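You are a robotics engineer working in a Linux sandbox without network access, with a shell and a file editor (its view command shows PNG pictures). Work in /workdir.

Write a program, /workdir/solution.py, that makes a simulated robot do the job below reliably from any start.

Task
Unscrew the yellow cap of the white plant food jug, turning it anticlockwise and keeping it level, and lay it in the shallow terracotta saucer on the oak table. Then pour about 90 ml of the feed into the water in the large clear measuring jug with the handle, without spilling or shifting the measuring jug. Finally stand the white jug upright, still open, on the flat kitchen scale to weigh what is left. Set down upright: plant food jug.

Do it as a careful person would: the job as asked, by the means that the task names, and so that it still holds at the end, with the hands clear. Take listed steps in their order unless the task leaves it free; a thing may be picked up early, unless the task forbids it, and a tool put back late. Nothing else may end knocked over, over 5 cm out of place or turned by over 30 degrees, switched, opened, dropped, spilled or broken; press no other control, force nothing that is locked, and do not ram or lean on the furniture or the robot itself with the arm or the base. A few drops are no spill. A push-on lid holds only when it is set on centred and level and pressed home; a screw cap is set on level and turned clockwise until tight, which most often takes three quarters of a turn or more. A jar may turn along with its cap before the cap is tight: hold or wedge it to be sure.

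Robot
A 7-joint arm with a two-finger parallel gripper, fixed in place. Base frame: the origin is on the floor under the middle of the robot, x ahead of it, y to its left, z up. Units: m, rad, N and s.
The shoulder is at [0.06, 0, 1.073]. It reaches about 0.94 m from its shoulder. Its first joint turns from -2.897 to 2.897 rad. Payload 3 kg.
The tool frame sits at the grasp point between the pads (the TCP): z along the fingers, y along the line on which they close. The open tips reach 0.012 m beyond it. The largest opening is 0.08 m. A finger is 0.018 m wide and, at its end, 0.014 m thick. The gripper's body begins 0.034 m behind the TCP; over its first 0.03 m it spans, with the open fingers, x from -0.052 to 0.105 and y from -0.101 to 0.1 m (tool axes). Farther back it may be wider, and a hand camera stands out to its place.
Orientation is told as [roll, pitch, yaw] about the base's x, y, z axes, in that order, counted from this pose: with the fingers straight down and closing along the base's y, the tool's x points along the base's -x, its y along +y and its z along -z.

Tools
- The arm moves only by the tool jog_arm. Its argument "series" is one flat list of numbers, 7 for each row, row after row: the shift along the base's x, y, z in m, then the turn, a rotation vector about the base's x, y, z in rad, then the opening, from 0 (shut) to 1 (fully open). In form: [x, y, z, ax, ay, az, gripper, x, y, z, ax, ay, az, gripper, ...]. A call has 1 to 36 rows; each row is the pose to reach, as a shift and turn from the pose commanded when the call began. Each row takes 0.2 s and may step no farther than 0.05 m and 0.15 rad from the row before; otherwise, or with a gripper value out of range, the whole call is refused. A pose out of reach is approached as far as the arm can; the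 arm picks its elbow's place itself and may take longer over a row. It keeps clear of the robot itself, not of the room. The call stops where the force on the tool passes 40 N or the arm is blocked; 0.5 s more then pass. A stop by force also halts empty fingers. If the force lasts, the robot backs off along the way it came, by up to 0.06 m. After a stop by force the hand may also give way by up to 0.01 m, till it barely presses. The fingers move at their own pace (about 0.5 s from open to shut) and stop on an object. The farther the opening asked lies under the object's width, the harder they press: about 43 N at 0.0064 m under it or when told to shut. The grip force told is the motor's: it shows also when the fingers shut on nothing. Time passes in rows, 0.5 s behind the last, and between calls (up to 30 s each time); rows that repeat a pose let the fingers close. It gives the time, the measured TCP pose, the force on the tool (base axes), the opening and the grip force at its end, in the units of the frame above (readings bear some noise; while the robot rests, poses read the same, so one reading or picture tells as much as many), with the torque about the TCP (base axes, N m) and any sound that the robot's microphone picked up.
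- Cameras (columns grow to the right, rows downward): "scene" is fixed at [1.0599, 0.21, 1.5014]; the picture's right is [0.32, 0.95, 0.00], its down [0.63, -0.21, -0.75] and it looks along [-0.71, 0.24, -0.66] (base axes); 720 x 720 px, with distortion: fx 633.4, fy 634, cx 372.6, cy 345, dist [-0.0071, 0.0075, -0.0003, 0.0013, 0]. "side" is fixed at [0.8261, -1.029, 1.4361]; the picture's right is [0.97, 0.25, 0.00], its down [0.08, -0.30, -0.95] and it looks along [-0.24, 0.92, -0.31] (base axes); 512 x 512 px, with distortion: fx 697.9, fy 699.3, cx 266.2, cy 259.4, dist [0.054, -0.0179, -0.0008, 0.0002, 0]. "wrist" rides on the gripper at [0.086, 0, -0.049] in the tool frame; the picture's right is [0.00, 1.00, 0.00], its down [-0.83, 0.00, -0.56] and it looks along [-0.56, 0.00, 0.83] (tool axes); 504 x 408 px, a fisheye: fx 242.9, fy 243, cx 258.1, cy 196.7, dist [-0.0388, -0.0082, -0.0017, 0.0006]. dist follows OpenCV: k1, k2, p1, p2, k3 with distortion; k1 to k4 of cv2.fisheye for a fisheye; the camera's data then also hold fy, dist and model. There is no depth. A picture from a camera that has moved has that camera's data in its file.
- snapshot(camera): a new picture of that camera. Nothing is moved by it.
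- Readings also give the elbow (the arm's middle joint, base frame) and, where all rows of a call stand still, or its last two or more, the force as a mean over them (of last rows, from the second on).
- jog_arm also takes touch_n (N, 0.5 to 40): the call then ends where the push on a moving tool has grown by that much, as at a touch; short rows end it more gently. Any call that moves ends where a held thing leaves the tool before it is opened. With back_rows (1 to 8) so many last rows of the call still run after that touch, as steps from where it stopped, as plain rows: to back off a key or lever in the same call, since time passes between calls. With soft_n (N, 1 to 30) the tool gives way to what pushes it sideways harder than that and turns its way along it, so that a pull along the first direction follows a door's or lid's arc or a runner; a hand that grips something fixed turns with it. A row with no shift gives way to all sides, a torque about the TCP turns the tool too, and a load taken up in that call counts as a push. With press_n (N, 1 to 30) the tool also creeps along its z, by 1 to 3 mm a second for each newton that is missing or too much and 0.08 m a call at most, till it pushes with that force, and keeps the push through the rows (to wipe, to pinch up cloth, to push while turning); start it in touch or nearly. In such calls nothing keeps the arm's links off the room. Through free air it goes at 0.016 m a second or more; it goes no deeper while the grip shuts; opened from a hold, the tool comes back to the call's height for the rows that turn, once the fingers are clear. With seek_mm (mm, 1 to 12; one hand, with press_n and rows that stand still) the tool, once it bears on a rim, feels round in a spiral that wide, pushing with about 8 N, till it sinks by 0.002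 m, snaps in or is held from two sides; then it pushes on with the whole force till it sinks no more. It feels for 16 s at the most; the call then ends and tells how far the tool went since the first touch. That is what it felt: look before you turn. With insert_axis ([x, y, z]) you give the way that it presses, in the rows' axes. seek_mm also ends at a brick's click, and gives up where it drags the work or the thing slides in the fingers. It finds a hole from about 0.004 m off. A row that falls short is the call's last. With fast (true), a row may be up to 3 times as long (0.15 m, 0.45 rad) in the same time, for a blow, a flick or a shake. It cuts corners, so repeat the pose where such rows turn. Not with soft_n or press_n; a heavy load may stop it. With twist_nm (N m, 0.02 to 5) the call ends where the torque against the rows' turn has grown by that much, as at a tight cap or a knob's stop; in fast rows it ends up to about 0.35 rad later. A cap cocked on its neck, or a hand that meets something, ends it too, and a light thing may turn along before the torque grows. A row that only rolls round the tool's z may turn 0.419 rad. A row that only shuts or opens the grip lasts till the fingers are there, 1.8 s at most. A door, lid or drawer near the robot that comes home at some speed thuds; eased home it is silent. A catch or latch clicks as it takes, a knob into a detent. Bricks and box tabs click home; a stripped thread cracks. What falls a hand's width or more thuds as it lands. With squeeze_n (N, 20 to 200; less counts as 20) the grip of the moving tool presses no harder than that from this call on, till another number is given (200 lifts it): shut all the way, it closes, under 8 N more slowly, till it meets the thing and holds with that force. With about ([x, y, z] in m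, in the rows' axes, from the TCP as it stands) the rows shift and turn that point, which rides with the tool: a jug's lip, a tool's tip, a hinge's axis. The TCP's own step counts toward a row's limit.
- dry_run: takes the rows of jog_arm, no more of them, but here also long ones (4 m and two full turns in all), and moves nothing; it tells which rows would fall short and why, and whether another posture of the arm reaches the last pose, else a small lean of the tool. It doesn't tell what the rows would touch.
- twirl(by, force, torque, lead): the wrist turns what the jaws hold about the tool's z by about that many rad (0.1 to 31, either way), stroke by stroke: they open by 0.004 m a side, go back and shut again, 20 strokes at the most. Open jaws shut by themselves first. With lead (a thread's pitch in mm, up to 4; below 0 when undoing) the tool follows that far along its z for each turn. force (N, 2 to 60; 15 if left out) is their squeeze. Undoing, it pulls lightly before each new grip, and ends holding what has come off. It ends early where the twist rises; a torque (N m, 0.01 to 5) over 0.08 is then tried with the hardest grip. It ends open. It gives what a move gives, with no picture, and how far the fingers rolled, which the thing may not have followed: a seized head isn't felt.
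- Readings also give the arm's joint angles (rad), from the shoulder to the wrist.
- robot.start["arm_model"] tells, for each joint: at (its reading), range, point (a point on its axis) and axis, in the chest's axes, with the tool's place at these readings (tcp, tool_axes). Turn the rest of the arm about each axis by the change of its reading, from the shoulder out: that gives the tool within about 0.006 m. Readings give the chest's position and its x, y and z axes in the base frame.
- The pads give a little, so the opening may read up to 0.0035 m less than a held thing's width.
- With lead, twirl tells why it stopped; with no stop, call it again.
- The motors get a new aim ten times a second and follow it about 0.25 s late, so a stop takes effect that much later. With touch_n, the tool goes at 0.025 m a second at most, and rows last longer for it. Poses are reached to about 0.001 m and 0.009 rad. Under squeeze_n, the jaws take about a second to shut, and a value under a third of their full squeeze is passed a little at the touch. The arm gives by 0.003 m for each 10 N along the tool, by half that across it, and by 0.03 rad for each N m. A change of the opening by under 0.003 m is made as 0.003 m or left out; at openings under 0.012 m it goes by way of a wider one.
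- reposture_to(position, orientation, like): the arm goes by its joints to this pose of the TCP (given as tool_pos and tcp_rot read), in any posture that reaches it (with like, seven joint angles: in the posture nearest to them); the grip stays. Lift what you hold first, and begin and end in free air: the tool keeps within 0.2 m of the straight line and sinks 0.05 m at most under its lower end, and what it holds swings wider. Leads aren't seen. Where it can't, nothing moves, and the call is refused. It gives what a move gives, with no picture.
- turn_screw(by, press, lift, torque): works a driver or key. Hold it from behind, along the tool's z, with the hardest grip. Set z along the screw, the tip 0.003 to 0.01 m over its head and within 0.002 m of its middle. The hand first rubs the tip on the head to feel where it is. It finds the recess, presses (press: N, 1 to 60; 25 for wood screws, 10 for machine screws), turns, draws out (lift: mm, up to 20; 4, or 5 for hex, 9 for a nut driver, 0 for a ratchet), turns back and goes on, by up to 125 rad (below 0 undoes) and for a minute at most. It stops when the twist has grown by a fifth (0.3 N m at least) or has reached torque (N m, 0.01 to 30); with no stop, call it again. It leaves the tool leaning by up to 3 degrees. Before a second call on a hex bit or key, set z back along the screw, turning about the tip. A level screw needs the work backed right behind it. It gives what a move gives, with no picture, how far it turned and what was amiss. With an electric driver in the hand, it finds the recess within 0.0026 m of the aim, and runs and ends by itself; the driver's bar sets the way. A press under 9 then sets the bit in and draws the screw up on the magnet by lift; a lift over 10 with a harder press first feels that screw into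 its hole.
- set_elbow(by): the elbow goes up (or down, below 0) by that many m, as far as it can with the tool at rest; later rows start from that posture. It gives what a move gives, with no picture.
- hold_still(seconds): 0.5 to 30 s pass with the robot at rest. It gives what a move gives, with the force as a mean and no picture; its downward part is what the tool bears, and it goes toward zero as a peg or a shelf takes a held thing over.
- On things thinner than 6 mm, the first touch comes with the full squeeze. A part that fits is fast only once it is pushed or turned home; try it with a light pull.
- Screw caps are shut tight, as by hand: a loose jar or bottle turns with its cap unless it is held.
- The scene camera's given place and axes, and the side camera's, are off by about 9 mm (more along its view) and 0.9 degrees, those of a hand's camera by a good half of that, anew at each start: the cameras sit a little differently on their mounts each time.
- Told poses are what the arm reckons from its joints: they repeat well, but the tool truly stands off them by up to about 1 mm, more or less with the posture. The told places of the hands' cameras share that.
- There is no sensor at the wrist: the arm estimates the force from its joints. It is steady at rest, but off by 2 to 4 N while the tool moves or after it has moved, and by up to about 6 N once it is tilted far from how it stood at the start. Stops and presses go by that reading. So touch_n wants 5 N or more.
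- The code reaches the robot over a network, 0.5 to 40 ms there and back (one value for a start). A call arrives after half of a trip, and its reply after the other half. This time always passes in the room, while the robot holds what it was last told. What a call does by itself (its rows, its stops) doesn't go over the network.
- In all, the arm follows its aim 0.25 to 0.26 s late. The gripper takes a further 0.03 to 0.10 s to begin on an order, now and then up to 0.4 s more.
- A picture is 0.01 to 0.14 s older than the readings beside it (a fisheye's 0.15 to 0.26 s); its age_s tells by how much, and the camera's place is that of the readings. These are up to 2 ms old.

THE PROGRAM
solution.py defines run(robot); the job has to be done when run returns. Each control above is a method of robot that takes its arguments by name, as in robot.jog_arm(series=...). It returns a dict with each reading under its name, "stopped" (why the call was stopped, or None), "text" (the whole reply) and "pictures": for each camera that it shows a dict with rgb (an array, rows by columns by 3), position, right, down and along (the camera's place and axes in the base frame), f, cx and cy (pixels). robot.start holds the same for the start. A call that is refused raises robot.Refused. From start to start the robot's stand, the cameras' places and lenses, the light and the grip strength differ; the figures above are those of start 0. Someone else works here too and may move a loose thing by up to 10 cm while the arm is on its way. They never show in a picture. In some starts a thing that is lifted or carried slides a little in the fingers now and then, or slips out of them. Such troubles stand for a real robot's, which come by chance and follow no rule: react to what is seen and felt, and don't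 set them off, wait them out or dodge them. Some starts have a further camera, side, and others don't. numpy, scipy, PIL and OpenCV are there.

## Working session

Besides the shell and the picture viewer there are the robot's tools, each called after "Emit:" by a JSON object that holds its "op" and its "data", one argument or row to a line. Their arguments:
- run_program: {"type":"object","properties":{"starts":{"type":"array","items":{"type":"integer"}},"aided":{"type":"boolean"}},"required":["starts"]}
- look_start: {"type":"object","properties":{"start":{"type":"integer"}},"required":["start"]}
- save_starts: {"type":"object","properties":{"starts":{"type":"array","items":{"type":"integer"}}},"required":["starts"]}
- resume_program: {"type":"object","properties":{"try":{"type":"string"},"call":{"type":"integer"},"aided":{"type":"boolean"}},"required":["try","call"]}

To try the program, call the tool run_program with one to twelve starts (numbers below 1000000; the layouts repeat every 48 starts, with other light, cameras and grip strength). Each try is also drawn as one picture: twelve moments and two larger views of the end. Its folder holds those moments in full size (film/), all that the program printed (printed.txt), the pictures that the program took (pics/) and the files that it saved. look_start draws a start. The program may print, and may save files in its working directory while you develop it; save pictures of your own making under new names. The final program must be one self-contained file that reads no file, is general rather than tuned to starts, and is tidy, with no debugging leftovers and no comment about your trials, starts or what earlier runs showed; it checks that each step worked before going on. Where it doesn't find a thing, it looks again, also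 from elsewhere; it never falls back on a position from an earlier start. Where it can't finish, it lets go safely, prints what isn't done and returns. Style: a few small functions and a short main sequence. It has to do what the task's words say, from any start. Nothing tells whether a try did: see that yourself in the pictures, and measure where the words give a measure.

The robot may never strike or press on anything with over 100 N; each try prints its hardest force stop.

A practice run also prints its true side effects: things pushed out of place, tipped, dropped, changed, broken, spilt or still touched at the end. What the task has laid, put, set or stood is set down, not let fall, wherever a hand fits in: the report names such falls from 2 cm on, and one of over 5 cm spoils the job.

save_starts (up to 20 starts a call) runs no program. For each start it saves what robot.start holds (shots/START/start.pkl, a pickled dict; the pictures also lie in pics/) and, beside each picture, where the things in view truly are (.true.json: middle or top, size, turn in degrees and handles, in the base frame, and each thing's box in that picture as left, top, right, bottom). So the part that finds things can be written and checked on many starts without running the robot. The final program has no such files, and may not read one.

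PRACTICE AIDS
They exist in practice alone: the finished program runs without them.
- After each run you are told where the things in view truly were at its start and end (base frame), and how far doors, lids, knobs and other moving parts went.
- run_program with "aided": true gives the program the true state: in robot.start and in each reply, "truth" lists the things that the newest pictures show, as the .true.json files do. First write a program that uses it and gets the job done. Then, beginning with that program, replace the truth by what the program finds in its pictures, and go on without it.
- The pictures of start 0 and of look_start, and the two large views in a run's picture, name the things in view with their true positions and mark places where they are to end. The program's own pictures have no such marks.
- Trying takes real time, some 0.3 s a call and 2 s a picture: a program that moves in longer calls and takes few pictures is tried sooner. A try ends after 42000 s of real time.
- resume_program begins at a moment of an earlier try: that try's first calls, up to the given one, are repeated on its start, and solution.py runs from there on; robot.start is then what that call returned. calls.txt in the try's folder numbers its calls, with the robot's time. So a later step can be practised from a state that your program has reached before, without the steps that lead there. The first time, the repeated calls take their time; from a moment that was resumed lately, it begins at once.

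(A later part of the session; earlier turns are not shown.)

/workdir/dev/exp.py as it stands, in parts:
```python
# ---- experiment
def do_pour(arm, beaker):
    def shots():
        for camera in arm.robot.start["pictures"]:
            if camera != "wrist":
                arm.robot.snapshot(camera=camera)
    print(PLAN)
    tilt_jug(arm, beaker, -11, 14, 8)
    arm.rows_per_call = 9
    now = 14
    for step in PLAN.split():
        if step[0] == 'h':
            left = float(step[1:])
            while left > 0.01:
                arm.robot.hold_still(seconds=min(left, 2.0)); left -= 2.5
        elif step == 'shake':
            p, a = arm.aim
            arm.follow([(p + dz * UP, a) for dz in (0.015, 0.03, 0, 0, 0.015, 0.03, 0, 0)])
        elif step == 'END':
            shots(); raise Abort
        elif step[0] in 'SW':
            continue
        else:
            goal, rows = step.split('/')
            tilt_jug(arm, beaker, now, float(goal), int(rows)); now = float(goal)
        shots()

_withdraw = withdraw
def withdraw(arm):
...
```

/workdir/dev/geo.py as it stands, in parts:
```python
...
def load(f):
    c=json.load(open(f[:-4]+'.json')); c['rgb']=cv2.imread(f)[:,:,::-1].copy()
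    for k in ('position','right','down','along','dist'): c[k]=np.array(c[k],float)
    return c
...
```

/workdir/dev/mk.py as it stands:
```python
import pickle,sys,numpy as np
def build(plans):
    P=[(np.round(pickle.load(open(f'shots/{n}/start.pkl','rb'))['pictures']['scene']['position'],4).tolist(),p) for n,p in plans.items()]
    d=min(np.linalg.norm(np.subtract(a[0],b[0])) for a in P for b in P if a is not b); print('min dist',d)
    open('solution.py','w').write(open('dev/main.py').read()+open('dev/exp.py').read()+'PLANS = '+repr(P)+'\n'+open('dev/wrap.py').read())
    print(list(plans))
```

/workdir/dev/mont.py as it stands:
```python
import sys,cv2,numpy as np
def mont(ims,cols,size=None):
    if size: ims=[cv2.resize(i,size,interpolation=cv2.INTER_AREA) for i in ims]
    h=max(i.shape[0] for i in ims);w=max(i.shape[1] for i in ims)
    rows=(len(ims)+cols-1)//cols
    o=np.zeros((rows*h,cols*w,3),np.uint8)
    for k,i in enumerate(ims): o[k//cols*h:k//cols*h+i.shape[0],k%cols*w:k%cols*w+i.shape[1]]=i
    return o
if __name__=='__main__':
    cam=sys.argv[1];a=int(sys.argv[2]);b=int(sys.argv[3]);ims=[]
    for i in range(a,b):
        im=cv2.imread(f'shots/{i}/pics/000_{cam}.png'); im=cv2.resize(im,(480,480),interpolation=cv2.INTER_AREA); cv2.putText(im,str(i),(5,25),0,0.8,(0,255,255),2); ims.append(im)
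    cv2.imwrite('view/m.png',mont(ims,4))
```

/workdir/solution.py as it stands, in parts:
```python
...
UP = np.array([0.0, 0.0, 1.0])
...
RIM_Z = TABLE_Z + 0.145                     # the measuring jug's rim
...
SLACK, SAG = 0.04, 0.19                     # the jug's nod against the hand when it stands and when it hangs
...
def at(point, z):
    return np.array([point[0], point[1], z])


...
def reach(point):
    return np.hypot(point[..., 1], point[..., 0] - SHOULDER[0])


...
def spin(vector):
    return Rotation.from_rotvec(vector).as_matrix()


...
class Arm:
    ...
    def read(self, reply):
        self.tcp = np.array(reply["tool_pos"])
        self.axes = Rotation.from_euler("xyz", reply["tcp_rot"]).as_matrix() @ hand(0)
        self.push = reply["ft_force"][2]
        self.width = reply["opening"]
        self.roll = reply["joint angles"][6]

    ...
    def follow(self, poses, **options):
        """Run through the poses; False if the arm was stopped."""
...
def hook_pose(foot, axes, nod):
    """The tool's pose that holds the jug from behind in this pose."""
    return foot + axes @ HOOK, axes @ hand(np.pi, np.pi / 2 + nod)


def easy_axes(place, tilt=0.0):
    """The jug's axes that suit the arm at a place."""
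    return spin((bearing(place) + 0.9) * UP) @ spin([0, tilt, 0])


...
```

View /workdir/view/m.png

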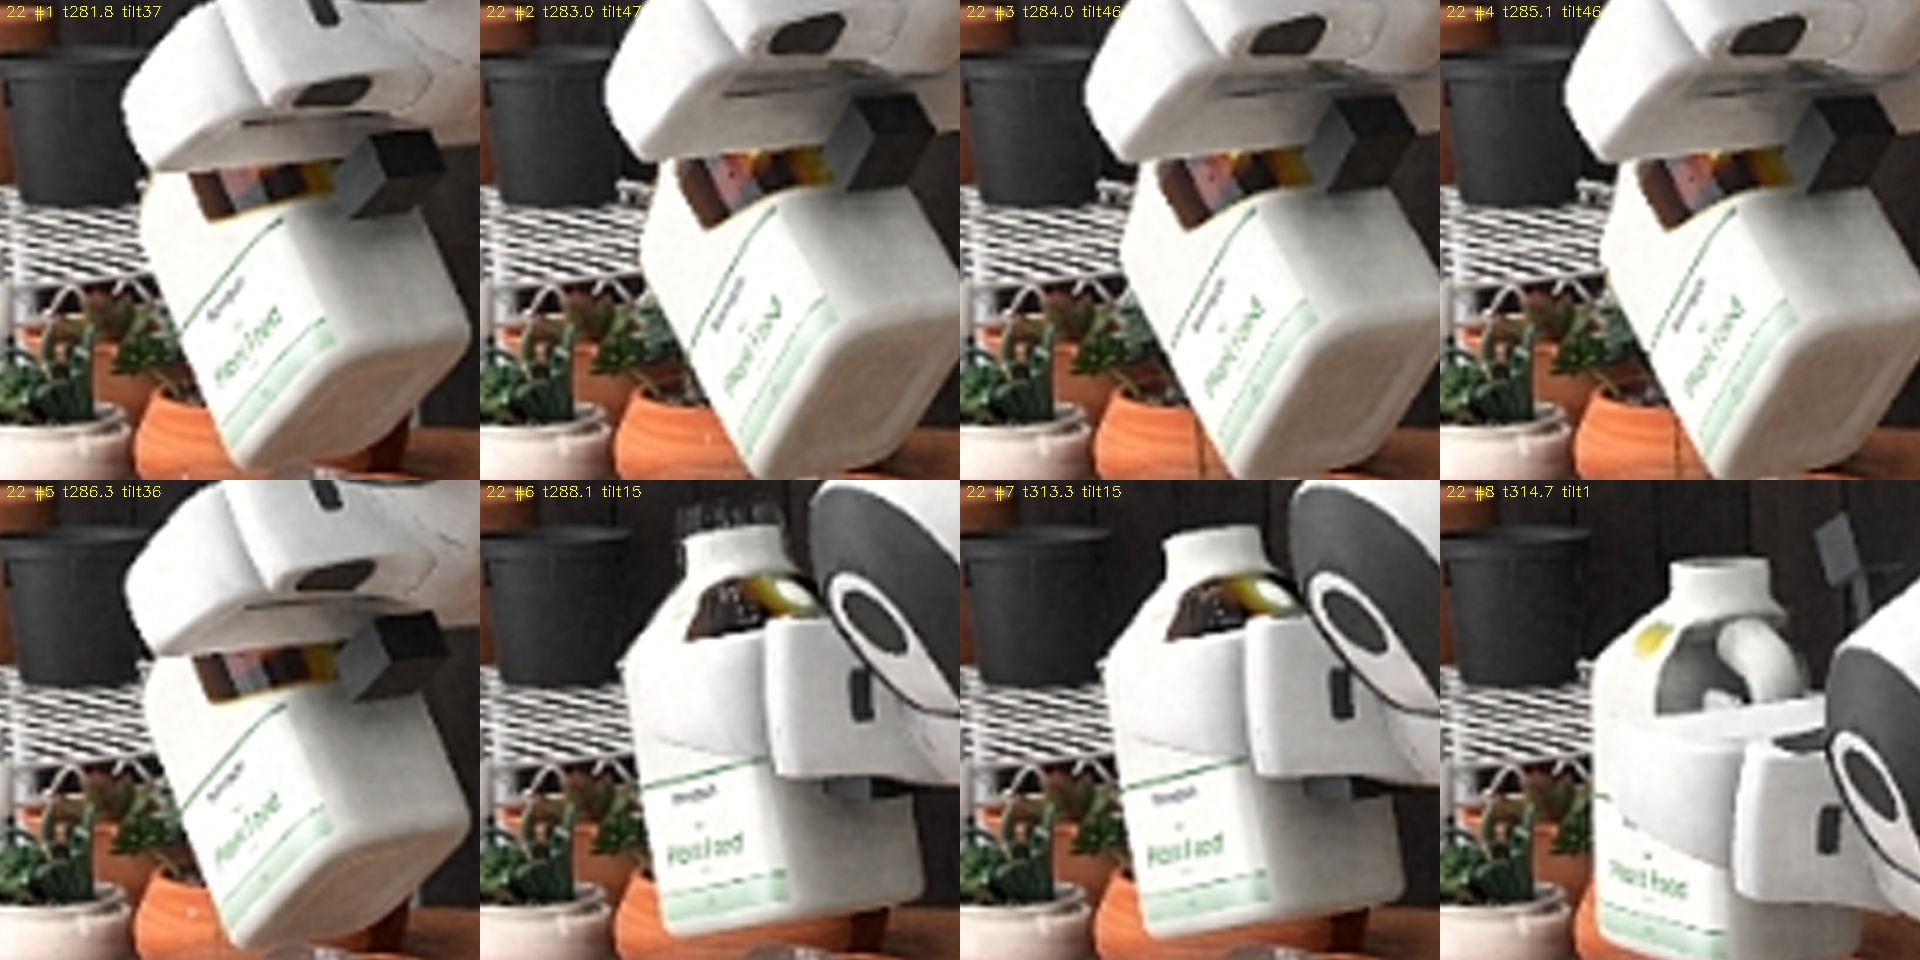

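```bash
cd /workdir; export PYTHONPATH=$PYTHONPATH:dev; python - <<'E'
import pickle,cv2,numpy as np
from mont import mont
ims=[]
for r in (19,22,23,24,28,30):
    L=pickle.load(open(f'runs/039_start{r}/log.pkl','rb')); i0=next(i for i,e in enumerate(L) if 'do_pour' in e['stack'])
    J=[e for e in L[i0-1:] if e['call']!='snapshot']
    print(r,' '.join('%s:%d'%('hold' if b['call'][0]=='h' else b['stack'][-2][:3],round(b['real']/(b['r']['t']-a['r']['t']))) for a,b in zip(J,J[1:])))
for r in (20,21,22,23,24,25,26,28,30,31):
    L=pickle.load(open(f'runs/039_start{r}/log.pkl','rb'))
    im=np.asarray([e for e in L if e['cam']=='wrist'][-1]['pic']['rgb'])[:,:,::-1].copy()
    im=cv2.resize(im[255:385,120:400],None,fx=2.2,fy=2.2,interpolation=cv2.INTER_CUBIC); cv2.putText(im,str(r),(5,16),0,0.5,(0,255,255),1); ims.append(im)
cv2.imwrite('view/m.png',mont(ims,3))
E
ls dev
```

```text
19 til:1 til:122 til:164 hold:159 hold:198 til:191 til:194 hold:67 hold:1 hold:1 hold:1 til:135
22 til:1 til:115 til:172 hold:178 hold:174 til:192 til:156 hold:72 hold:33 hold:1 hold:1 hold:1 hold:1 hold:2 hold:1 hold:1 hold:1 til:123 tra:67 tra:67 tra:51 tra:60 tra:58 tra:50 shi:49 shi:42 shi:49 shi:41 shi:42 sta:33 jaw:32 shi:8 shi:9 shi:9 tra:7 tra:3 tra:3
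23 til:1 til:111 til:158 hold:164 hold:162 til:195 til:157 hold:56 hold:1 hold:1 hold:1 hold:1 tra:58 tra:77 tra:67 tra:59 tra:46 tra:40 shi:34 shi:39 shi:44 shi:41 shi:19 sta:39 jaw:30 shi:30 shi:34 shi:35 tra:17 tra:4 tra:2
24 til:1 til:116 til:159 hold:160 hold:178 til:171 hold:56 hold:1 til:120 hold:30 hold:1 hold:1 til:102 hold:54 hold:36 tra:47 tra:61 tra:58 tra:57 tra:43 tra:40 shi:38 shi:38 shi:36 shi:33 shi:28 shi:19 sta:26 jaw:12 shi:18 shi:18 shi:19 tra:8 tra:4 tra:3
28 til:1 til:114 til:168 hold:158 hold:176 til:186 til:181 hold:106 hold:12 do_:118 hold:18 do_:104 hold:22 til:91 tra:51 tra:55 tra:45 tra:38 tra:30 tra:33 shi:32 shi:27 shi:29 shi:26 shi:22 sta:23 jaw:11 shi:4 shi:4 shi:5 tra:4 tra:3 tra:3
30 til:1 til:139 hold:165 hold:165 hold:187 til:185 til:160 hold:33 hold:1 hold:1 til:110 hold:82 hold:60 hold:2 tra:46 tra:55 tra:53 tra:59 tra:41 tra:37 shi:35 shi:31 shi:36 shi:27 shi:18 sta:20 hold:5 hold:2 hold:2 jaw:7 shi:15 shi:15 shi:18 tra:13 tra:3 tra:3
crop.py
data.py
disp.py
e1.py
e10.py
e11.py
e12.py
e13.py
e14.py
e15.py
e16.py
e17.py
e18.py
e19.py
e2.py
e20.py
e21.py
e22.py
e23.py
e24.py
e25.py
e26.py
e27.py
e28.py
e29.py
e3.py
e4.py
e5.py
e6.py
e7.py
e8.py
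e9.py
exp.py
fd.py
fix.pkl
geo.py
lg.py
lib.py
lj.py
lp.py
lv.py
main.py
main_old.py
mk.py
mont.py
plan.py
pm.py
pv.py
sv.py
t1.py
t2.py
t3.py
t4.py
t5.py
t6.py
t_cap.py
t_loose.py
tab.py
vis.py
wrap.py
```

View /workdir/view/m.png

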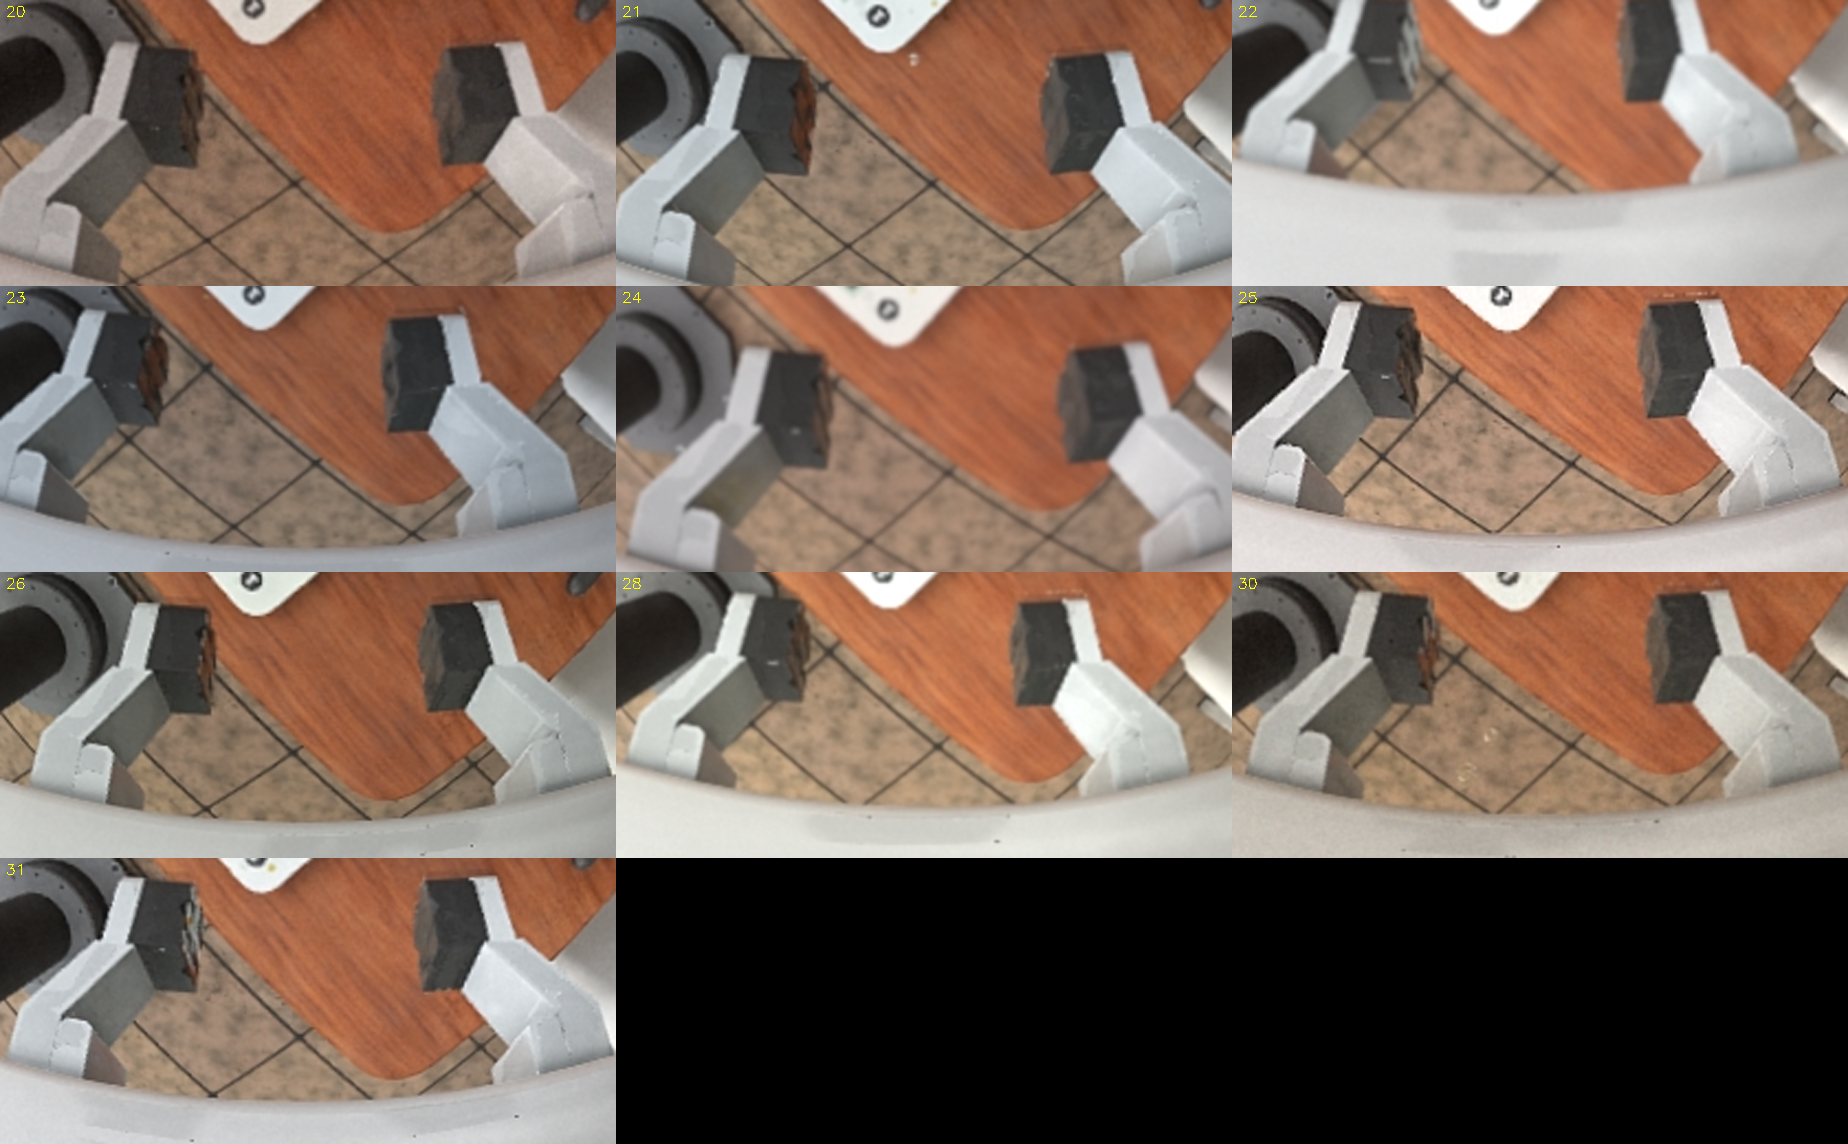

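```bash
cd /workdir; export PYTHONPATH=$PYTHONPATH:dev; cat > dev/cav.py <<'E'
import numpy as np
g=np.stack(np.meshgrid(np.arange(-0.06,0.06,0.0015),np.arange(-0.042,0.042,0.0015),np.arange(0.002,0.191,0.0015),indexing='ij'),-1).reshape(-1,3)+0.00075
x,y,z=g.T
s=np.clip((z-0.122)/(0.164-0.122),0,1); a=0.057*(1-s)+0.0215*s; b=0.0395*(1-s)+0.0215*s; c=0.016*(1-s)+0.0215*s
ins=np.hypot(np.maximum(abs(x)-(a-c),0),np.maximum(abs(y)-(b-c),0))<c
P=g[ins]; dv=0.0015**3*1e6
def cap(t,phi):
    t,phi=np.radians([t,phi]); d=np.array([np.cos(phi),np.sin(phi),0]); up=np.cos(t)*np.array([0,0,1])-np.sin(t)*d
    return (P@up<(0.0215*d+[0,0,0.191])@up).sum()*dv
if __name__=='__main__':
    print('full',len(P)*dv)
    for phi in (0,30,45,60,90): print(phi,[(t,round(cap(t,phi))) for t in (25,30,35,40,46,50,54,59,63,68)])
E
python dev/cav.py; grep -n "^def \|^class " dev/geo.py dev/lib.py | head -40
```

```text
full 1281.2984999999999
0 [(25, 1267), (30, 1263), (35, 1259), (40, 1250), (46, 1218), (50, 1187), (54, 1149), (59, 1087), (63, 1022), (68, 907)]
30 [(25, 1267), (30, 1263), (35, 1259), (40, 1250), (46, 1223), (50, 1197), (54, 1162), (59, 1104), (63, 1042), (68, 934)]
45 [(25, 1267), (30, 1263), (35, 1259), (40, 1251), (46, 1228), (50, 1204), (54, 1173), (59, 1121), (63, 1063), (68, 961)]
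60 [(25, 1267), (30, 1263), (35, 1259), (40, 1252), (46, 1233), (50, 1212), (54, 1184), (59, 1135), (63, 1081), (68, 984)]
90 [(25, 1267), (30, 1263), (35, 1259), (40, 1254), (46, 1240), (50, 1222), (54, 1195), (59, 1147), (63, 1095), (68, 1000)]
dev/geo.py:2:def load(f):
dev/geo.py:6:def project(c,P):
dev/geo.py:15:def rays(c,uv):
dev/geo.py:24:def on_plane(c,uv,z):
dev/geo.py:26:def tri(cs,uvs):
dev/geo.py:31:def rectify(c,o,ex,ey,w,h,res):
dev/lib.py:5:def Rz(a): return Rot.from_rotvec([0,0,a]).as_matrix()
dev/lib.py:6:def Ry(a): return Rot.from_rotvec([0,a,0]).as_matrix()
dev/lib.py:7:def hand(yaw, pitch=0.0): return Rz(yaw) @ Ry(pitch) @ R0
dev/lib.py:8:def rot_of(r): return Rot.from_euler('xyz', r['tcp_rot']).as_matrix() @ R0
dev/lib.py:10:class Arm:
dev/lib.py:44:def sh(a,tag): r=a.r; print(tag,r['t'],r['tool_pos'],r['tcp_rot'],r['ft_force'],r['wrist_torque'],r['opening'],r['grasp_force'])
dev/lib.py:45:def st(a,*names): print('   ',[(n[:9],a.truth[n]['centre'],a.truth[n]['yaw'],a.truth[n]['tilt']) for n in names])
dev/lib.py:47:def azim(p): return np.arctan2(p[1],p[0]-0.06)
dev/lib.py:48:def unit(az): return np.array([np.cos(az),np.sin(az),0])
dev/lib.py:49:def at(p,z): return np.array([p[0],p[1],z])
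dev/lib.py:50:def js(a,tag):
dev/lib.py:55:def swing(a,p,R,step=0.025,turn=0.08,**kw):
dev/lib.py:65:def side_hand(f): return hand(f+np.pi/2-BETA+np.pi,THETA)
dev/lib.py:66:def pour_pose(lip,f,phi):
dev/lib.py:69:def pour_at(M,f,ph):
dev/lib.py:72:def tilt(a,M,f,p0,p1,rate):
dev/lib.py:74:def weigh(a,S):
```

```bash
cd /workdir; export PYTHONPATH=$PYTHONPATH:dev; python - <<'E'
s=open('dev/exp.py').read()
a=s.index('def do_pour'); b=s.index('_withdraw = ')
s=s[:a]+'''front_pose = pouring_pose
def side_pose(beaker, degrees, way):
    axes = easy_axes(beaker) @ spin([-way * np.radians(degrees), 0, 0]); ahead = way * easy_axes(beaker)[:, 1]
    lip, toe = np.array([0, way * 0.023, 0.191]), np.array([0, way * 0.0415, 0])
    lead = min(0.028, (axes @ (lip - toe)) @ ahead / 2)
    foot = at(beaker + lead * ahead - axes @ lip, RIM_Z + 0.02 + 0.0002 * degrees - (axes @ toe)[2])
    return hook_pose(foot, axes, SAG)

def pouring_pose(beaker, degrees):
    if PLAN[0] in 'LR':
        return side_pose(beaker, max(degrees, 0), 1 if PLAN[0] == 'L' else -1)
    return front_pose(beaker, degrees)

def do_pour(arm, beaker):
    def shots():
        for camera in arm.robot.start["pictures"]:
            arm.robot.snapshot(camera=camera)
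    print(PLAN)
    now = 0 if PLAN[0] in 'LR' else -11
    arm.rows_per_call = 9
    for step in PLAN.split():
        if step[0] == 'h':
            left = float(step[1:])
            while left > 0.01:
                arm.robot.hold_still(seconds=min(left, 2.0)); left -= 2.5
        elif step[0] == 'w':
            p, a = arm.aim
            for _ in range(int(step[1:])):
                arm.follow([(p + 0.004 * np.sin(k * 2 * np.pi / 9) * easy_axes(beaker)[:, 1] + 0.003 * (1 - np.cos(k * 2 * np.pi / 9)) * UP, a) for k in range(1, 10)])
        elif step == 'END':
            raise Abort
        elif step[0] in 'SWLR':
            continue
        else:
            goal, rows = step.rstrip('f').split('/')
            arm.follow([pouring_pose(beaker, d) for d in np.linspace(now, float(goal), int(rows) + 1)[1:]], **({'fast': True} if step[-1] == 'f' else {})); now = float(goal)
        shots()

'''+s[b:]
open('dev/exp.py','w').write(s)
from mk import build
P1='14/8 36/7 46/3 h0.5 h0.5 '
build({32:'14/8 21/3 h0.5 -11/7 END',
33:P1+'END',
34:P1+'4/7 w5 -11/4 END',
35:P1+'-11/9 w9 END',
36:P1+'36/3 w4 -11/8 END',
37:P1+'-11/9 h4.5 14/8 40/7 -11/9 END',
38:'10/8 48/3f h0.5 -11/9 END',
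39:'R 20/7 48/4 h0.5 h0.5 0/8 END',
40:'R 20/7 40/9 48/4 h0.5 0/8 END',
41:'R 20/7 50/2f h0.5 0/8 END',
42:'R 20/7 48/4 h0.5 h0.5 25/4 w5 0/5',
43:'L 20/7 48/4 h0.5 h0.5 0/8 END'})
E
python - <<'E'
import solution as S, numpy as np
np.set_printoptions(precision=3,suppress=True)
b=np.array([0.2,0.74,0.735])
for way in (1,-1):
  for d in (0,20,35,50):
    p,a=S.side_pose(b,d,way)
    G=np.stack(np.meshgrid(np.linspace(-0.032,0.032,5),np.linspace(-0.101,0.101,21),np.linspace(-0.034,-0.11,8)),-1).reshape(-1,3); W=p+G@a.T
    near=np.linalg.norm((W-b)[:,:2],axis=1)<0.115
    print(way,d,p,'reach %.3f'%S.reach(p),'min z near %.3f'%W[near,2].min())
E
```

```text
min dist 0.050096007824975516
[32, 33, 34, 35, 36, 37, 38, 39, 40, 41, 42, 43]
1 0 [0.24  0.743 0.995] reach 0.764 min z near 0.947
1 20 [0.235 0.738 1.007] reach 0.759 min z near 0.929
1 35 [0.244 0.746 1.006] reach 0.769 min z near 0.909
1 50 [0.253 0.754 0.997] reach 0.778 min z near 0.889
-1 0 [0.191 0.701 0.995] reach 0.713 min z near 0.947
-1 20 [0.197 0.705 1.007] reach 0.718 min z near 0.929
-1 35 [0.187 0.697 1.006] reach 0.709 min z near 0.909
-1 50 [0.179 0.69  0.997] reach 0.700 min z near 0.889
```

Emit:
{"op": "run_program", "data": {
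  "starts": [32,33,34,35,36,37,38,39,40,41,42,43],
  "aided": true
}}

```text
start 32: the program ran to its end; ended at 279 s after 168 calls; force stops 0; side effects: spilled 15 ml or g; plant food is still touched; something was spilt; picture: runs/040_start32/film.png
truly, at the start (base frame, m): plant food jug middle [0.424, 0.566, 0.845], turned -45.0 degrees; measuring jug middle [0.199, 0.778, 0.792], turned 85.0 degrees; kitchen scale pan top [0.628, 0.416, 0.738], turned -45.0 degrees; lid middle [0.424, 0.566, 0.931], turned -45.0 degrees; right work glove middle [0.442, 0.582, 0.744], turned -38.0 degrees; kitchen scale tare button middle [0.593, 0.303, 0.739], slid to -0.0 (shut 0.0, open 0.002); left work glove middle [0.407, 0.555, 0.728], turned -45.0 degrees
truly, at the end (base frame, m): plant food jug middle [0.228, 0.735, 0.976], turned -49.0 degrees; measuring jug middle [0.199, 0.778, 0.792], turned 85.0 degrees; kitchen scale pan top [0.628, 0.416, 0.738], turned -45.0 degrees; leaf cutting middle [0.374, 0.869, 0.723], turned -28.0 degrees; right work glove middle [0.441, 0.582, 0.744], turned -38.0 degrees; left work glove middle [0.407, 0.555, 0.728], turned -45.0 degrees; leaf brush middle [0.251, 0.944, 0.725], turned -42.0 degrees; bare-root green succulent middle [0.315, 0.953, 0.727], turned -40.0 degrees; leaf cutting middle [0.425, 0.869, 0.723], turned 52.0 degrees; leaf cutting middle [0.425, 0.92, 0.723], turned 152.0 degrees; teaspoon middle [0.474, 0.841, 0.727], turned 40.0 degrees; wooden dibber middle [0.506, 0.673, 0.726], turned -45.0 degrees; lid middle [0.552, 0.746, 0.739], turned -107.0 degrees; leaf cutting middle [0.473, 0.899, 0.723], turned -98.0 degrees; plant saucer middle [0.559, 0.771, 0.734], turned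 -45.0 degrees; leaf cutting middle [0.459, 0.953, 0.723], turned 12.0 degrees
truly, parts that move: kitchen scale tare button slides from 0 (shut) to 2 (open) mm: -0 at the start, -0 to -0 on the way, -0 at the end
14/8 21/3 h0.5 -11/7 END

start 33: the program ran to its end; ended at 293 s after 180 calls; force stops 0; side effects: plant food tipped; spilled 13 ml or g; plant food is still touched; something was spilt; picture: runs/040_start33/film.png
truly, at the start (base frame, m): plant food jug middle [0.354, 0.495, 0.845], turned -45.0 degrees; measuring jug middle [0.129, 0.708, 0.792], turned 85.0 degrees; kitchen scale pan top [0.557, 0.345, 0.738], turned -45.0 degrees; lid middle [0.354, 0.496, 0.931], turned -45.0 degrees
truly, at the end (base frame, m): plant food jug middle [0.161, 0.661, 0.99], turned -45.0 degrees; measuring jug middle [0.129, 0.708, 0.792], turned 85.0 degrees; kitchen scale pan top [0.557, 0.345, 0.738], turned -45.0 degrees; leaf cutting middle [0.303, 0.798, 0.723], turned -28.0 degrees; leaf brush middle [0.18, 0.873, 0.725], turned -42.0 degrees; right work glove middle [0.37, 0.511, 0.744], turned -38.0 degrees; bare-root green succulent middle [0.245, 0.882, 0.727], turned -40.0 degrees; left work glove middle [0.336, 0.484, 0.728], turned -45.0 degrees; leaf cutting middle [0.354, 0.798, 0.723], turned 52.0 degrees; leaf cutting middle [0.355, 0.849, 0.723], turned 152.0 degrees; teaspoon middle [0.403, 0.771, 0.727], turned 40.0 degrees; leaf cutting middle [0.402, 0.828, 0.723], turned -98.0 degrees; wooden dibber middle [0.436, 0.602, 0.726], turned -45.0 degrees; lid middle [0.483, 0.692, 0.739], turned -99.0 degrees; wide terracotta pot middle [0.212, 0.99, 0.75], turned -45.0 degrees; bare-root red-tipped succulent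 middle [0.324, 0.936, 0.729], turned 104.0 degrees
truly, parts that move: kitchen scale tare button slides from 0 (shut) to 2 (open) mm: -0 at the start, -0 to -0 on the way, -0 at the end; small spray bottle trigger turns from 0 (shut) to 20 (open) degrees: -0 at the start, -0 to -0 on the way, -0 at the end; propagator vent slides from 0 (shut) to 33 (open) mm: 0 at the start, 0 to 0 on the way, 0 at the end
14/8 36/7 46/3 h0.5 h0.5 END

start 34: the program ran to its end; ended at 298 s after 188 calls; force stops 0; side effects: plant food is still touched; picture: runs/040_start34/film.png
truly, at the start (base frame, m): plant food jug middle [0.389, 0.531, 0.845], turned -45.0 degrees; measuring jug middle [0.164, 0.743, 0.792], turned 85.0 degrees; kitchen scale pan top [0.593, 0.38, 0.738], turned -45.0 degrees; lid middle [0.389, 0.531, 0.931], turned -45.0 degrees; right work glove middle [0.406, 0.546, 0.744], turned -38.0 degrees; left work glove middle [0.372, 0.52, 0.728], turned -45.0 degrees
truly, at the end (base frame, m): plant food jug middle [0.193, 0.699, 0.976], turned -46.0 degrees; measuring jug middle [0.164, 0.743, 0.792], turned 85.0 degrees; kitchen scale pan top [0.593, 0.38, 0.738], turned -45.0 degrees; leaf cutting middle [0.338, 0.834, 0.723], turned -28.0 degrees; right work glove middle [0.406, 0.546, 0.744], turned -38.0 degrees; left work glove middle [0.372, 0.519, 0.728], turned -45.0 degrees; leaf brush middle [0.216, 0.909, 0.725], turned -42.0 degrees; bare-root green succulent middle [0.28, 0.917, 0.727], turned -40.0 degrees; leaf cutting middle [0.389, 0.833, 0.723], turned 52.0 degrees; leaf cutting middle [0.39, 0.885, 0.723], turned 152.0 degrees; teaspoon middle [0.438, 0.806, 0.727], turned 40.0 degrees; wooden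 dibber middle [0.471, 0.638, 0.726], turned -45.0 degrees; leaf cutting middle [0.437, 0.863, 0.723], turned -98.0 degrees; lid middle [0.53, 0.74, 0.739], turned -109.0 degrees; plant saucer middle [0.523, 0.735, 0.734], turned -45.0 degrees; leaf cutting middle [0.424, 0.918, 0.723], turned 12.0 degrees
truly, parts that move: kitchen scale tare button slides from 0 (shut) to 2 (open) mm: -0 at the start, -0 to -0 on the way, -0 at the end; small spray bottle trigger turns from 0 (shut) to 20 (open) degrees: -0 at the start, -0 to -0 on the way, -0 at the end
14/8 36/7 46/3 h0.5 h0.5 4/7 w5 -11/4 END

start 35: the program ran to its end; ended at 303 s after 187 calls; force stops 0; side effects: plant food is still touched; picture: runs/040_start35/film.png
truly, at the start (base frame, m): plant food jug middle [0.424, 0.495, 0.845], turned -45.0 degrees; measuring jug middle [0.199, 0.708, 0.792], turned 85.0 degrees; kitchen scale pan top [0.628, 0.345, 0.738], turned -45.0 degrees
truly, at the end (base frame, m): plant food jug middle [0.226, 0.662, 0.974], turned -50.0 degrees; measuring jug middle [0.199, 0.708, 0.792], turned 85.0 degrees; kitchen scale pan top [0.628, 0.345, 0.738], turned -45.0 degrees; right work glove middle [0.441, 0.511, 0.744], turned -38.0 degrees; leaf cutting middle [0.373, 0.798, 0.723], turned -28.0 degrees; left work glove middle [0.407, 0.485, 0.728], turned -45.0 degrees; leaf brush middle [0.251, 0.873, 0.725], turned -42.0 degrees; bare-root green succulent middle [0.315, 0.882, 0.727], turned -40.0 degrees; leaf cutting middle [0.425, 0.798, 0.723], turned 52.0 degrees; leaf cutting middle [0.425, 0.849, 0.723], turned 152.0 degrees; teaspoon middle [0.473, 0.771, 0.727], turned 40.0 degrees; wooden dibber middle [0.506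, 0.603, 0.726], turned -45.0 degrees; leaf cutting middle [0.472, 0.828, 0.723], turned -98.0 degrees; lid middle [0.556, 0.7, 0.739], turned -87.0 degrees; plant saucer middle [0.558, 0.7, 0.734], turned -45.0 degrees; leaf cutting middle [0.459, 0.883, 0.723], turned 12.0 degrees
truly, parts that move: kitchen scale tare button slides from 0 (shut) to 2 (open) mm: -0 at the start, -0 to -0 on the way, -0 at the end; small spray bottle trigger turns from 0 (shut) to 20 (open) degrees: -0 at the start, -0 to -0 on the way, -0 at the end
14/8 36/7 46/3 h0.5 h0.5 -11/9 w9 END

start 36: the program ran to its end; ended at 297 s after 187 calls; force stops 0; side effects: spilled 6 ml or g; plant food is still touched; something was spilt; picture: runs/040_start36/film.png
truly, at the start (base frame, m): plant food jug middle [0.353, 0.566, 0.845], turned -45.0 degrees; measuring jug middle [0.128, 0.778, 0.792], turned 85.0 degrees; kitchen scale pan top [0.557, 0.416, 0.738], turned -45.0 degrees
truly, at the end (base frame, m): plant food jug middle [0.159, 0.735, 0.976], turned -44.0 degrees; measuring jug middle [0.128, 0.778, 0.792], turned 85.0 degrees; kitchen scale pan top [0.557, 0.416, 0.738], turned -45.0 degrees; leaf cutting middle [0.303, 0.869, 0.723], turned -28.0 degrees; right work glove middle [0.37, 0.582, 0.744], turned -38.0 degrees; left work glove middle [0.336, 0.555, 0.728], turned -45.0 degrees; leaf brush middle [0.18, 0.944, 0.725], turned -42.0 degrees; bare-root green succulent middle [0.244, 0.953, 0.727], turned -40.0 degrees; leaf cutting middle [0.354, 0.869, 0.723], turned 52.0 degrees; leaf cutting middle [0.354, 0.92, 0.723], turned 152.0 degrees; teaspoon middle [0.403, 0.842, 0.727], turned 40.0 degrees; wooden dibber middle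 [0.435, 0.673, 0.726], turned -45.0 degrees; leaf cutting middle [0.402, 0.899, 0.723], turned -98.0 degrees; lid middle [0.487, 0.771, 0.739], turned -95.0 degrees; plant saucer middle [0.488, 0.771, 0.734], turned -45.0 degrees; leaf cutting middle [0.388, 0.953, 0.723], turned 12.0 degrees
truly, parts that move: kitchen scale tare button slides from 0 (shut) to 2 (open) mm: -0 at the start, -0 to -0 on the way, -0 at the end
14/8 36/7 46/3 h0.5 h0.5 36/3 w4 -11/8 END

start 37: the program ran to its end; ended at 297 s after 194 calls; force stops 0; side effects: plant food is still touched; picture: runs/040_start37/film.png
truly, at the start (base frame, m): plant food jug middle [0.424, 0.566, 0.845], turned -45.0 degrees; measuring jug middle [0.199, 0.778, 0.792], turned 85.0 degrees; kitchen scale pan top [0.628, 0.416, 0.738], turned -45.0 degrees
truly, at the end (base frame, m): plant food jug middle [0.227, 0.732, 0.977], turned -49.0 degrees; measuring jug middle [0.199, 0.778, 0.792], turned 85.0 degrees; kitchen scale pan top [0.628, 0.416, 0.738], turned -45.0 degrees; right work glove middle [0.441, 0.582, 0.744], turned -38.0 degrees; leaf cutting middle [0.374, 0.869, 0.723], turned -28.0 degrees; left work glove middle [0.407, 0.555, 0.728], turned -45.0 degrees; leaf brush middle [0.251, 0.944, 0.725], turned -42.0 degrees; bare-root green succulent middle [0.315, 0.953, 0.727], turned -40.0 degrees; leaf cutting middle [0.425, 0.869, 0.723], turned 52.0 degrees; leaf cutting middle [0.425, 0.92, 0.723], turned 152.0 degrees; teaspoon middle [0.474, 0.841, 0.727], turned 40.0 degrees; lid middle [0.546, 0.745, 0.739], turned -93.0 degrees; wooden dibber middle [0.506, 0.673, 0.726], turned -45.0 degrees; leaf cutting middle [0.473, 0.899, 0.723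], turned -98.0 degrees; plant saucer middle [0.559, 0.769, 0.734], turned -45.0 degrees; leaf cutting middle [0.459, 0.953, 0.723], turned 12.0 degrees
truly, parts that move: kitchen scale tare button slides from 0 (shut) to 2 (open) mm: -0 at the start, -0 to -0 on the way, -0 at the end
14/8 36/7 46/3 h0.5 h0.5 -11/9 h4.5 14/8 40/7 -11/9 END

start 38: the program ran to its end; ended at 112 s after 52 calls; force stops 0; side effects: none; picture: runs/040_start38/film.png
truly, at the start (base frame, m): plant food jug middle [0.354, 0.495, 0.845], turned -45.0 degrees; measuring jug middle [0.129, 0.708, 0.792], turned 85.0 degrees; kitchen scale pan top [0.557, 0.345, 0.738], turned -45.0 degrees; lid middle [0.354, 0.496, 0.931], turned -45.0 degrees
truly, at the end (base frame, m): plant food jug middle [0.355, 0.496, 0.845], turned -25.0 degrees; measuring jug middle [0.129, 0.708, 0.792], turned 85.0 degrees; kitchen scale pan top [0.557, 0.345, 0.738], turned -45.0 degrees; kitchen scale tare button middle [0.523, 0.233, 0.739], slid to -0.0 (shut 0.0, open 0.002); magnifying glass middle [0.87, 0.297, 0.729], turned 47.0 degrees; kitchen scale middle [0.544, 0.332, 0.729], turned -45.0 degrees
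truly, parts that move: kitchen scale tare button slides from 0 (shut) to 2 (open) mm: -0 at the start, -0 to -0 on the way, -0 at the end; small spray bottle trigger turns from 0 (shut) to 20 (open) degrees: -0 at the start, -0 to -0 on the way, -0 at the end
33 stop in ['run', 'unscrew_cap', 'shift', 'follow'] stopped in row 6: the held thing left the tool; the commande
Not finished: the open jug was not found

start 39: the program ran to its end; ended at 289 s after 174 calls; force stops 0; side effects: spilled 10 ml or g; plant food is still touched; something was spilt; picture: runs/040_start39/film.png
truly, at the start (base frame, m): plant food jug middle [0.389, 0.531, 0.845], turned -45.0 degrees; measuring jug middle [0.164, 0.743, 0.792], turned 85.0 degrees; kitchen scale pan top [0.593, 0.38, 0.738], turned -45.0 degrees
truly, at the end (base frame, m): plant food jug middle [0.144, 0.709, 0.98], turned -48.0 degrees; measuring jug middle [0.164, 0.743, 0.792], turned 85.0 degrees; kitchen scale pan top [0.593, 0.38, 0.738], turned -45.0 degrees; leaf brush middle [0.216, 0.909, 0.725], turned -42.0 degrees; leaf cutting middle [0.338, 0.834, 0.723], turned -28.0 degrees; bare-root green succulent middle [0.28, 0.917, 0.727], turned -40.0 degrees; right work glove middle [0.406, 0.546, 0.744], turned -38.0 degrees; left work glove middle [0.372, 0.52, 0.728], turned -45.0 degrees; leaf cutting middle [0.389, 0.833, 0.723], turned 52.0 degrees; leaf cutting middle [0.39, 0.885, 0.723], turned 152.0 degrees; teaspoon middle [0.438, 0.806, 0.727], turned 40.0 degrees; wide terracotta pot middle [0.247, 1.025, 0.75], turned -45.0 degrees; leaf cutting middle [0.437, 0.863, 0.723], turned -98.0 degrees; wooden dibber middle [0.471, 0.638, 0.726], turned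 -45.0 degrees; bare-root red-tipped succulent middle [0.359, 0.971, 0.729], turned 104.0 degrees; leaf cutting middle [0.424, 0.918, 0.723], turned 12.0 degrees
truly, parts that move: kitchen scale tare button slides from 0 (shut) to 2 (open) mm: -0 at the start, -0 to -0 on the way, -0 at the end; small spray bottle trigger turns from 0 (shut) to 20 (open) degrees: -0 at the start, -0 to -0 on the way, -0 at the end
R 20/7 48/4 h0.5 h0.5 0/8 END

start 40: the program ran to its end; ended at 288 s after 174 calls; force stops 0; side effects: spilled 11 ml or g; plant food is still touched; something was spilt; picture: runs/040_start40/film.png
truly, at the start (base frame, m): plant food jug middle [0.354, 0.495, 0.845], turned -45.0 degrees; measuring jug middle [0.129, 0.708, 0.792], turned 85.0 degrees; kitchen scale pan top [0.557, 0.345, 0.738], turned -45.0 degrees; lid middle [0.354, 0.496, 0.931], turned -45.0 degrees; right work glove middle [0.371, 0.511, 0.744], turned -38.0 degrees
truly, at the end (base frame, m): plant food jug middle [0.11, 0.673, 0.979], turned -47.0 degrees; measuring jug middle [0.129, 0.708, 0.792], turned 85.0 degrees; kitchen scale pan top [0.557, 0.345, 0.738], turned -45.0 degrees; leaf brush middle [0.18, 0.873, 0.725], turned -42.0 degrees; leaf cutting middle [0.303, 0.798, 0.723], turned -28.0 degrees; bare-root green succulent middle [0.245, 0.882, 0.727], turned -40.0 degrees; right work glove middle [0.37, 0.511, 0.744], turned -37.0 degrees; left work glove middle [0.336, 0.484, 0.728], turned -45.0 degrees; leaf cutting middle [0.354, 0.798, 0.723], turned 52.0 degrees; leaf cutting middle [0.355, 0.849, 0.723], turned 152.0 degrees; teaspoon middle [0.403, 0.771, 0.727], turned 40.0 degrees; leaf cutting middle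 [0.402, 0.828, 0.723], turned -98.0 degrees; wide terracotta pot middle [0.212, 0.99, 0.75], turned -45.0 degrees; wooden dibber middle [0.436, 0.602, 0.726], turned -45.0 degrees; bare-root red-tipped succulent middle [0.324, 0.936, 0.729], turned 104.0 degrees; lid middle [0.485, 0.693, 0.739], turned -97.0 degrees
truly, parts that move: kitchen scale tare button slides from 0 (shut) to 2 (open) mm: -0 at the start, -0 to -0 on the way, -0 at the end; small spray bottle trigger turns from 0 (shut) to 20 (open) degrees: -0 at the start, -0 to -0 on the way, -0 at the end; propagator vent slides from 0 (shut) to 33 (open) mm: 0 at the start, 0 to 0 on the way, 0 at the end
R 20/7 40/9 48/4 h0.5 0/8 END

start 41: the program ran to its end; ended at 283 s after 167 calls; force stops 0; side effects: spilled 12 ml or g; plant food is still touched; something was spilt; picture: runs/040_start41/film.png
truly, at the start (base frame, m): plant food jug middle [0.389, 0.531, 0.845], turned -45.0 degrees; measuring jug middle [0.164, 0.743, 0.792], turned 85.0 degrees; kitchen scale pan top [0.593, 0.38, 0.738], turned -45.0 degrees; lid middle [0.389, 0.531, 0.931], turned -45.0 degrees
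truly, at the end (base frame, m): plant food jug middle [0.144, 0.708, 0.979], turned -49.0 degrees; measuring jug middle [0.164, 0.743, 0.792], turned 85.0 degrees; kitchen scale pan top [0.593, 0.38, 0.738], turned -45.0 degrees; leaf brush middle [0.216, 0.909, 0.725], turned -42.0 degrees; leaf cutting middle [0.338, 0.834, 0.723], turned -28.0 degrees; bare-root green succulent middle [0.28, 0.917, 0.727], turned -40.0 degrees; right work glove middle [0.406, 0.546, 0.744], turned -38.0 degrees; left work glove middle [0.372, 0.52, 0.728], turned -45.0 degrees; leaf cutting middle [0.389, 0.833, 0.723], turned 52.0 degrees; leaf cutting middle [0.39, 0.885, 0.723], turned 152.0 degrees; teaspoon middle [0.438, 0.806, 0.727], turned 40.0 degrees; wide terracotta pot middle [0.247, 1.025, 0.75], turned -45.0 degrees; leaf cutting middle [0.437, 0.863, 0.723], turned -98.0 degrees; wooden dibber middle [0.471, 0.638, 0.726], turned -45.0 degrees; bare-root red-tipped succulent middle [0.359, 0.971, 0.729], turned 104.0 degrees; leaf cutting middle [0.424, 0.918, 0.723], turned 12.0 degrees
truly, parts that move: kitchen scale tare button slides from 0 (shut) to 2 (open) mm: -0 at the start, -0 to -0 on the way, -0 at the end; small spray bottle trigger turns from 0 (shut) to 20 (open) degrees: -0 at the start, -0 to -0 on the way, -0 at the end
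R 20/7 50/2f h0.5 0/8 END

start 42: the program ran to its end; ended at 325 s after 204 calls; force stops 0; side effects: spilled 6 ml or g; something was spilt; picture: runs/040_start42/film.png
truly, at the start (base frame, m): plant food jug middle [0.354, 0.495, 0.845], turned -45.0 degrees; measuring jug middle [0.129, 0.708, 0.792], turned 85.0 degrees; kitchen scale pan top [0.557, 0.345, 0.738], turned -45.0 degrees; kitchen scale tare button middle [0.523, 0.233, 0.739], slid to -0.0 (shut 0.0, open 0.002); lid middle [0.354, 0.496, 0.931], turned -45.0 degrees
truly, at the end (base frame, m): plant food jug middle [0.559, 0.346, 0.831], turned -94.0 degrees; measuring jug middle [0.129, 0.708, 0.792], turned 85.0 degrees; kitchen scale pan top [0.557, 0.345, 0.738], turned -45.0 degrees; kitchen scale tare button middle [0.523, 0.233, 0.739], slid to -0.0 (shut 0.0, open 0.002); kitchen scale middle [0.544, 0.332, 0.729], turned -45.0 degrees; right work glove middle [0.37, 0.512, 0.744], turned -38.0 degrees
truly, parts that move: kitchen scale tare button slides from 0 (shut) to 2 (open) mm: -0 at the start, -0 to -0 on the way, -0 at the end; small spray bottle trigger turns from 0 (shut) to 20 (open) degrees: -0 at the start, -0 to -0 on the way, -0 at the end; propagator vent slides from 0 (shut) to 33 (open) mm: 0 at the start, 0 to 0 on the way, 0 at the end
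R 20/7 48/4 h0.5 h0.5 25/4 w5 0/5
Done.

start 43: the program ran to its end; ended at 287 s after 173 calls; force stops 0; side effects: spilled 9 ml or g; plant food is still touched; something was spilt; picture: runs/040_start43/film.png
truly, at the start (base frame, m): plant food jug middle [0.389, 0.531, 0.845], turned -45.0 degrees; measuring jug middle [0.164, 0.743, 0.792], turned 85.0 degrees; kitchen scale pan top [0.593, 0.38, 0.738], turned -45.0 degrees; lid middle [0.389, 0.531, 0.931], turned -45.0 degrees; right work glove middle [0.406, 0.546, 0.744], turned -38.0 degrees; left work glove middle [0.372, 0.52, 0.728], turned -45.0 degrees
truly, at the end (base frame, m): plant food jug middle [0.186, 0.749, 0.978], turned -46.0 degrees; measuring jug middle [0.164, 0.743, 0.792], turned 85.0 degrees; kitchen scale pan top [0.593, 0.38, 0.738], turned -45.0 degrees; leaf cutting middle [0.338, 0.834, 0.723], turned -28.0 degrees; leaf brush middle [0.216, 0.909, 0.725], turned -42.0 degrees; bare-root green succulent middle [0.28, 0.917, 0.727], turned -40.0 degrees; leaf cutting middle [0.389, 0.833, 0.723], turned 52.0 degrees; leaf cutting middle [0.39, 0.885, 0.723], turned 152.0 degrees; right work glove middle [0.406, 0.546, 0.744], turned -38.0 degrees; left work glove middle [0.372, 0.52, 0.728], turned -45.0 degrees; teaspoon middle [0.438, 0.806, 0.727], turned 40.0 degrees; leaf cutting middle [0.437, 0.863, 0.723], turned -98.0 degrees; wide terracotta pot middle [0.247, 1.025, 0.75], turned -45.0 degrees; bare-root red-tipped succulent middle [0.359, 0.971, 0.729], turned 104.0 degrees; leaf cutting middle [0.424, 0.918, 0.723], turned 12.0 degrees; wooden dibber middle [0.471, 0.638, 0.726], turned -45.0 degrees
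truly, parts that move: kitchen scale tare button slides from 0 (shut) to 2 (open) mm: -0 at the start, -0 to -0 on the way, -0 at the end; small spray bottle trigger turns from 0 (shut) to 20 (open) degrees: -0 at the start, -0 to -0 on the way, -0 at the end
L 20/7 48/4 h0.5 h0.5 0/8 END
```

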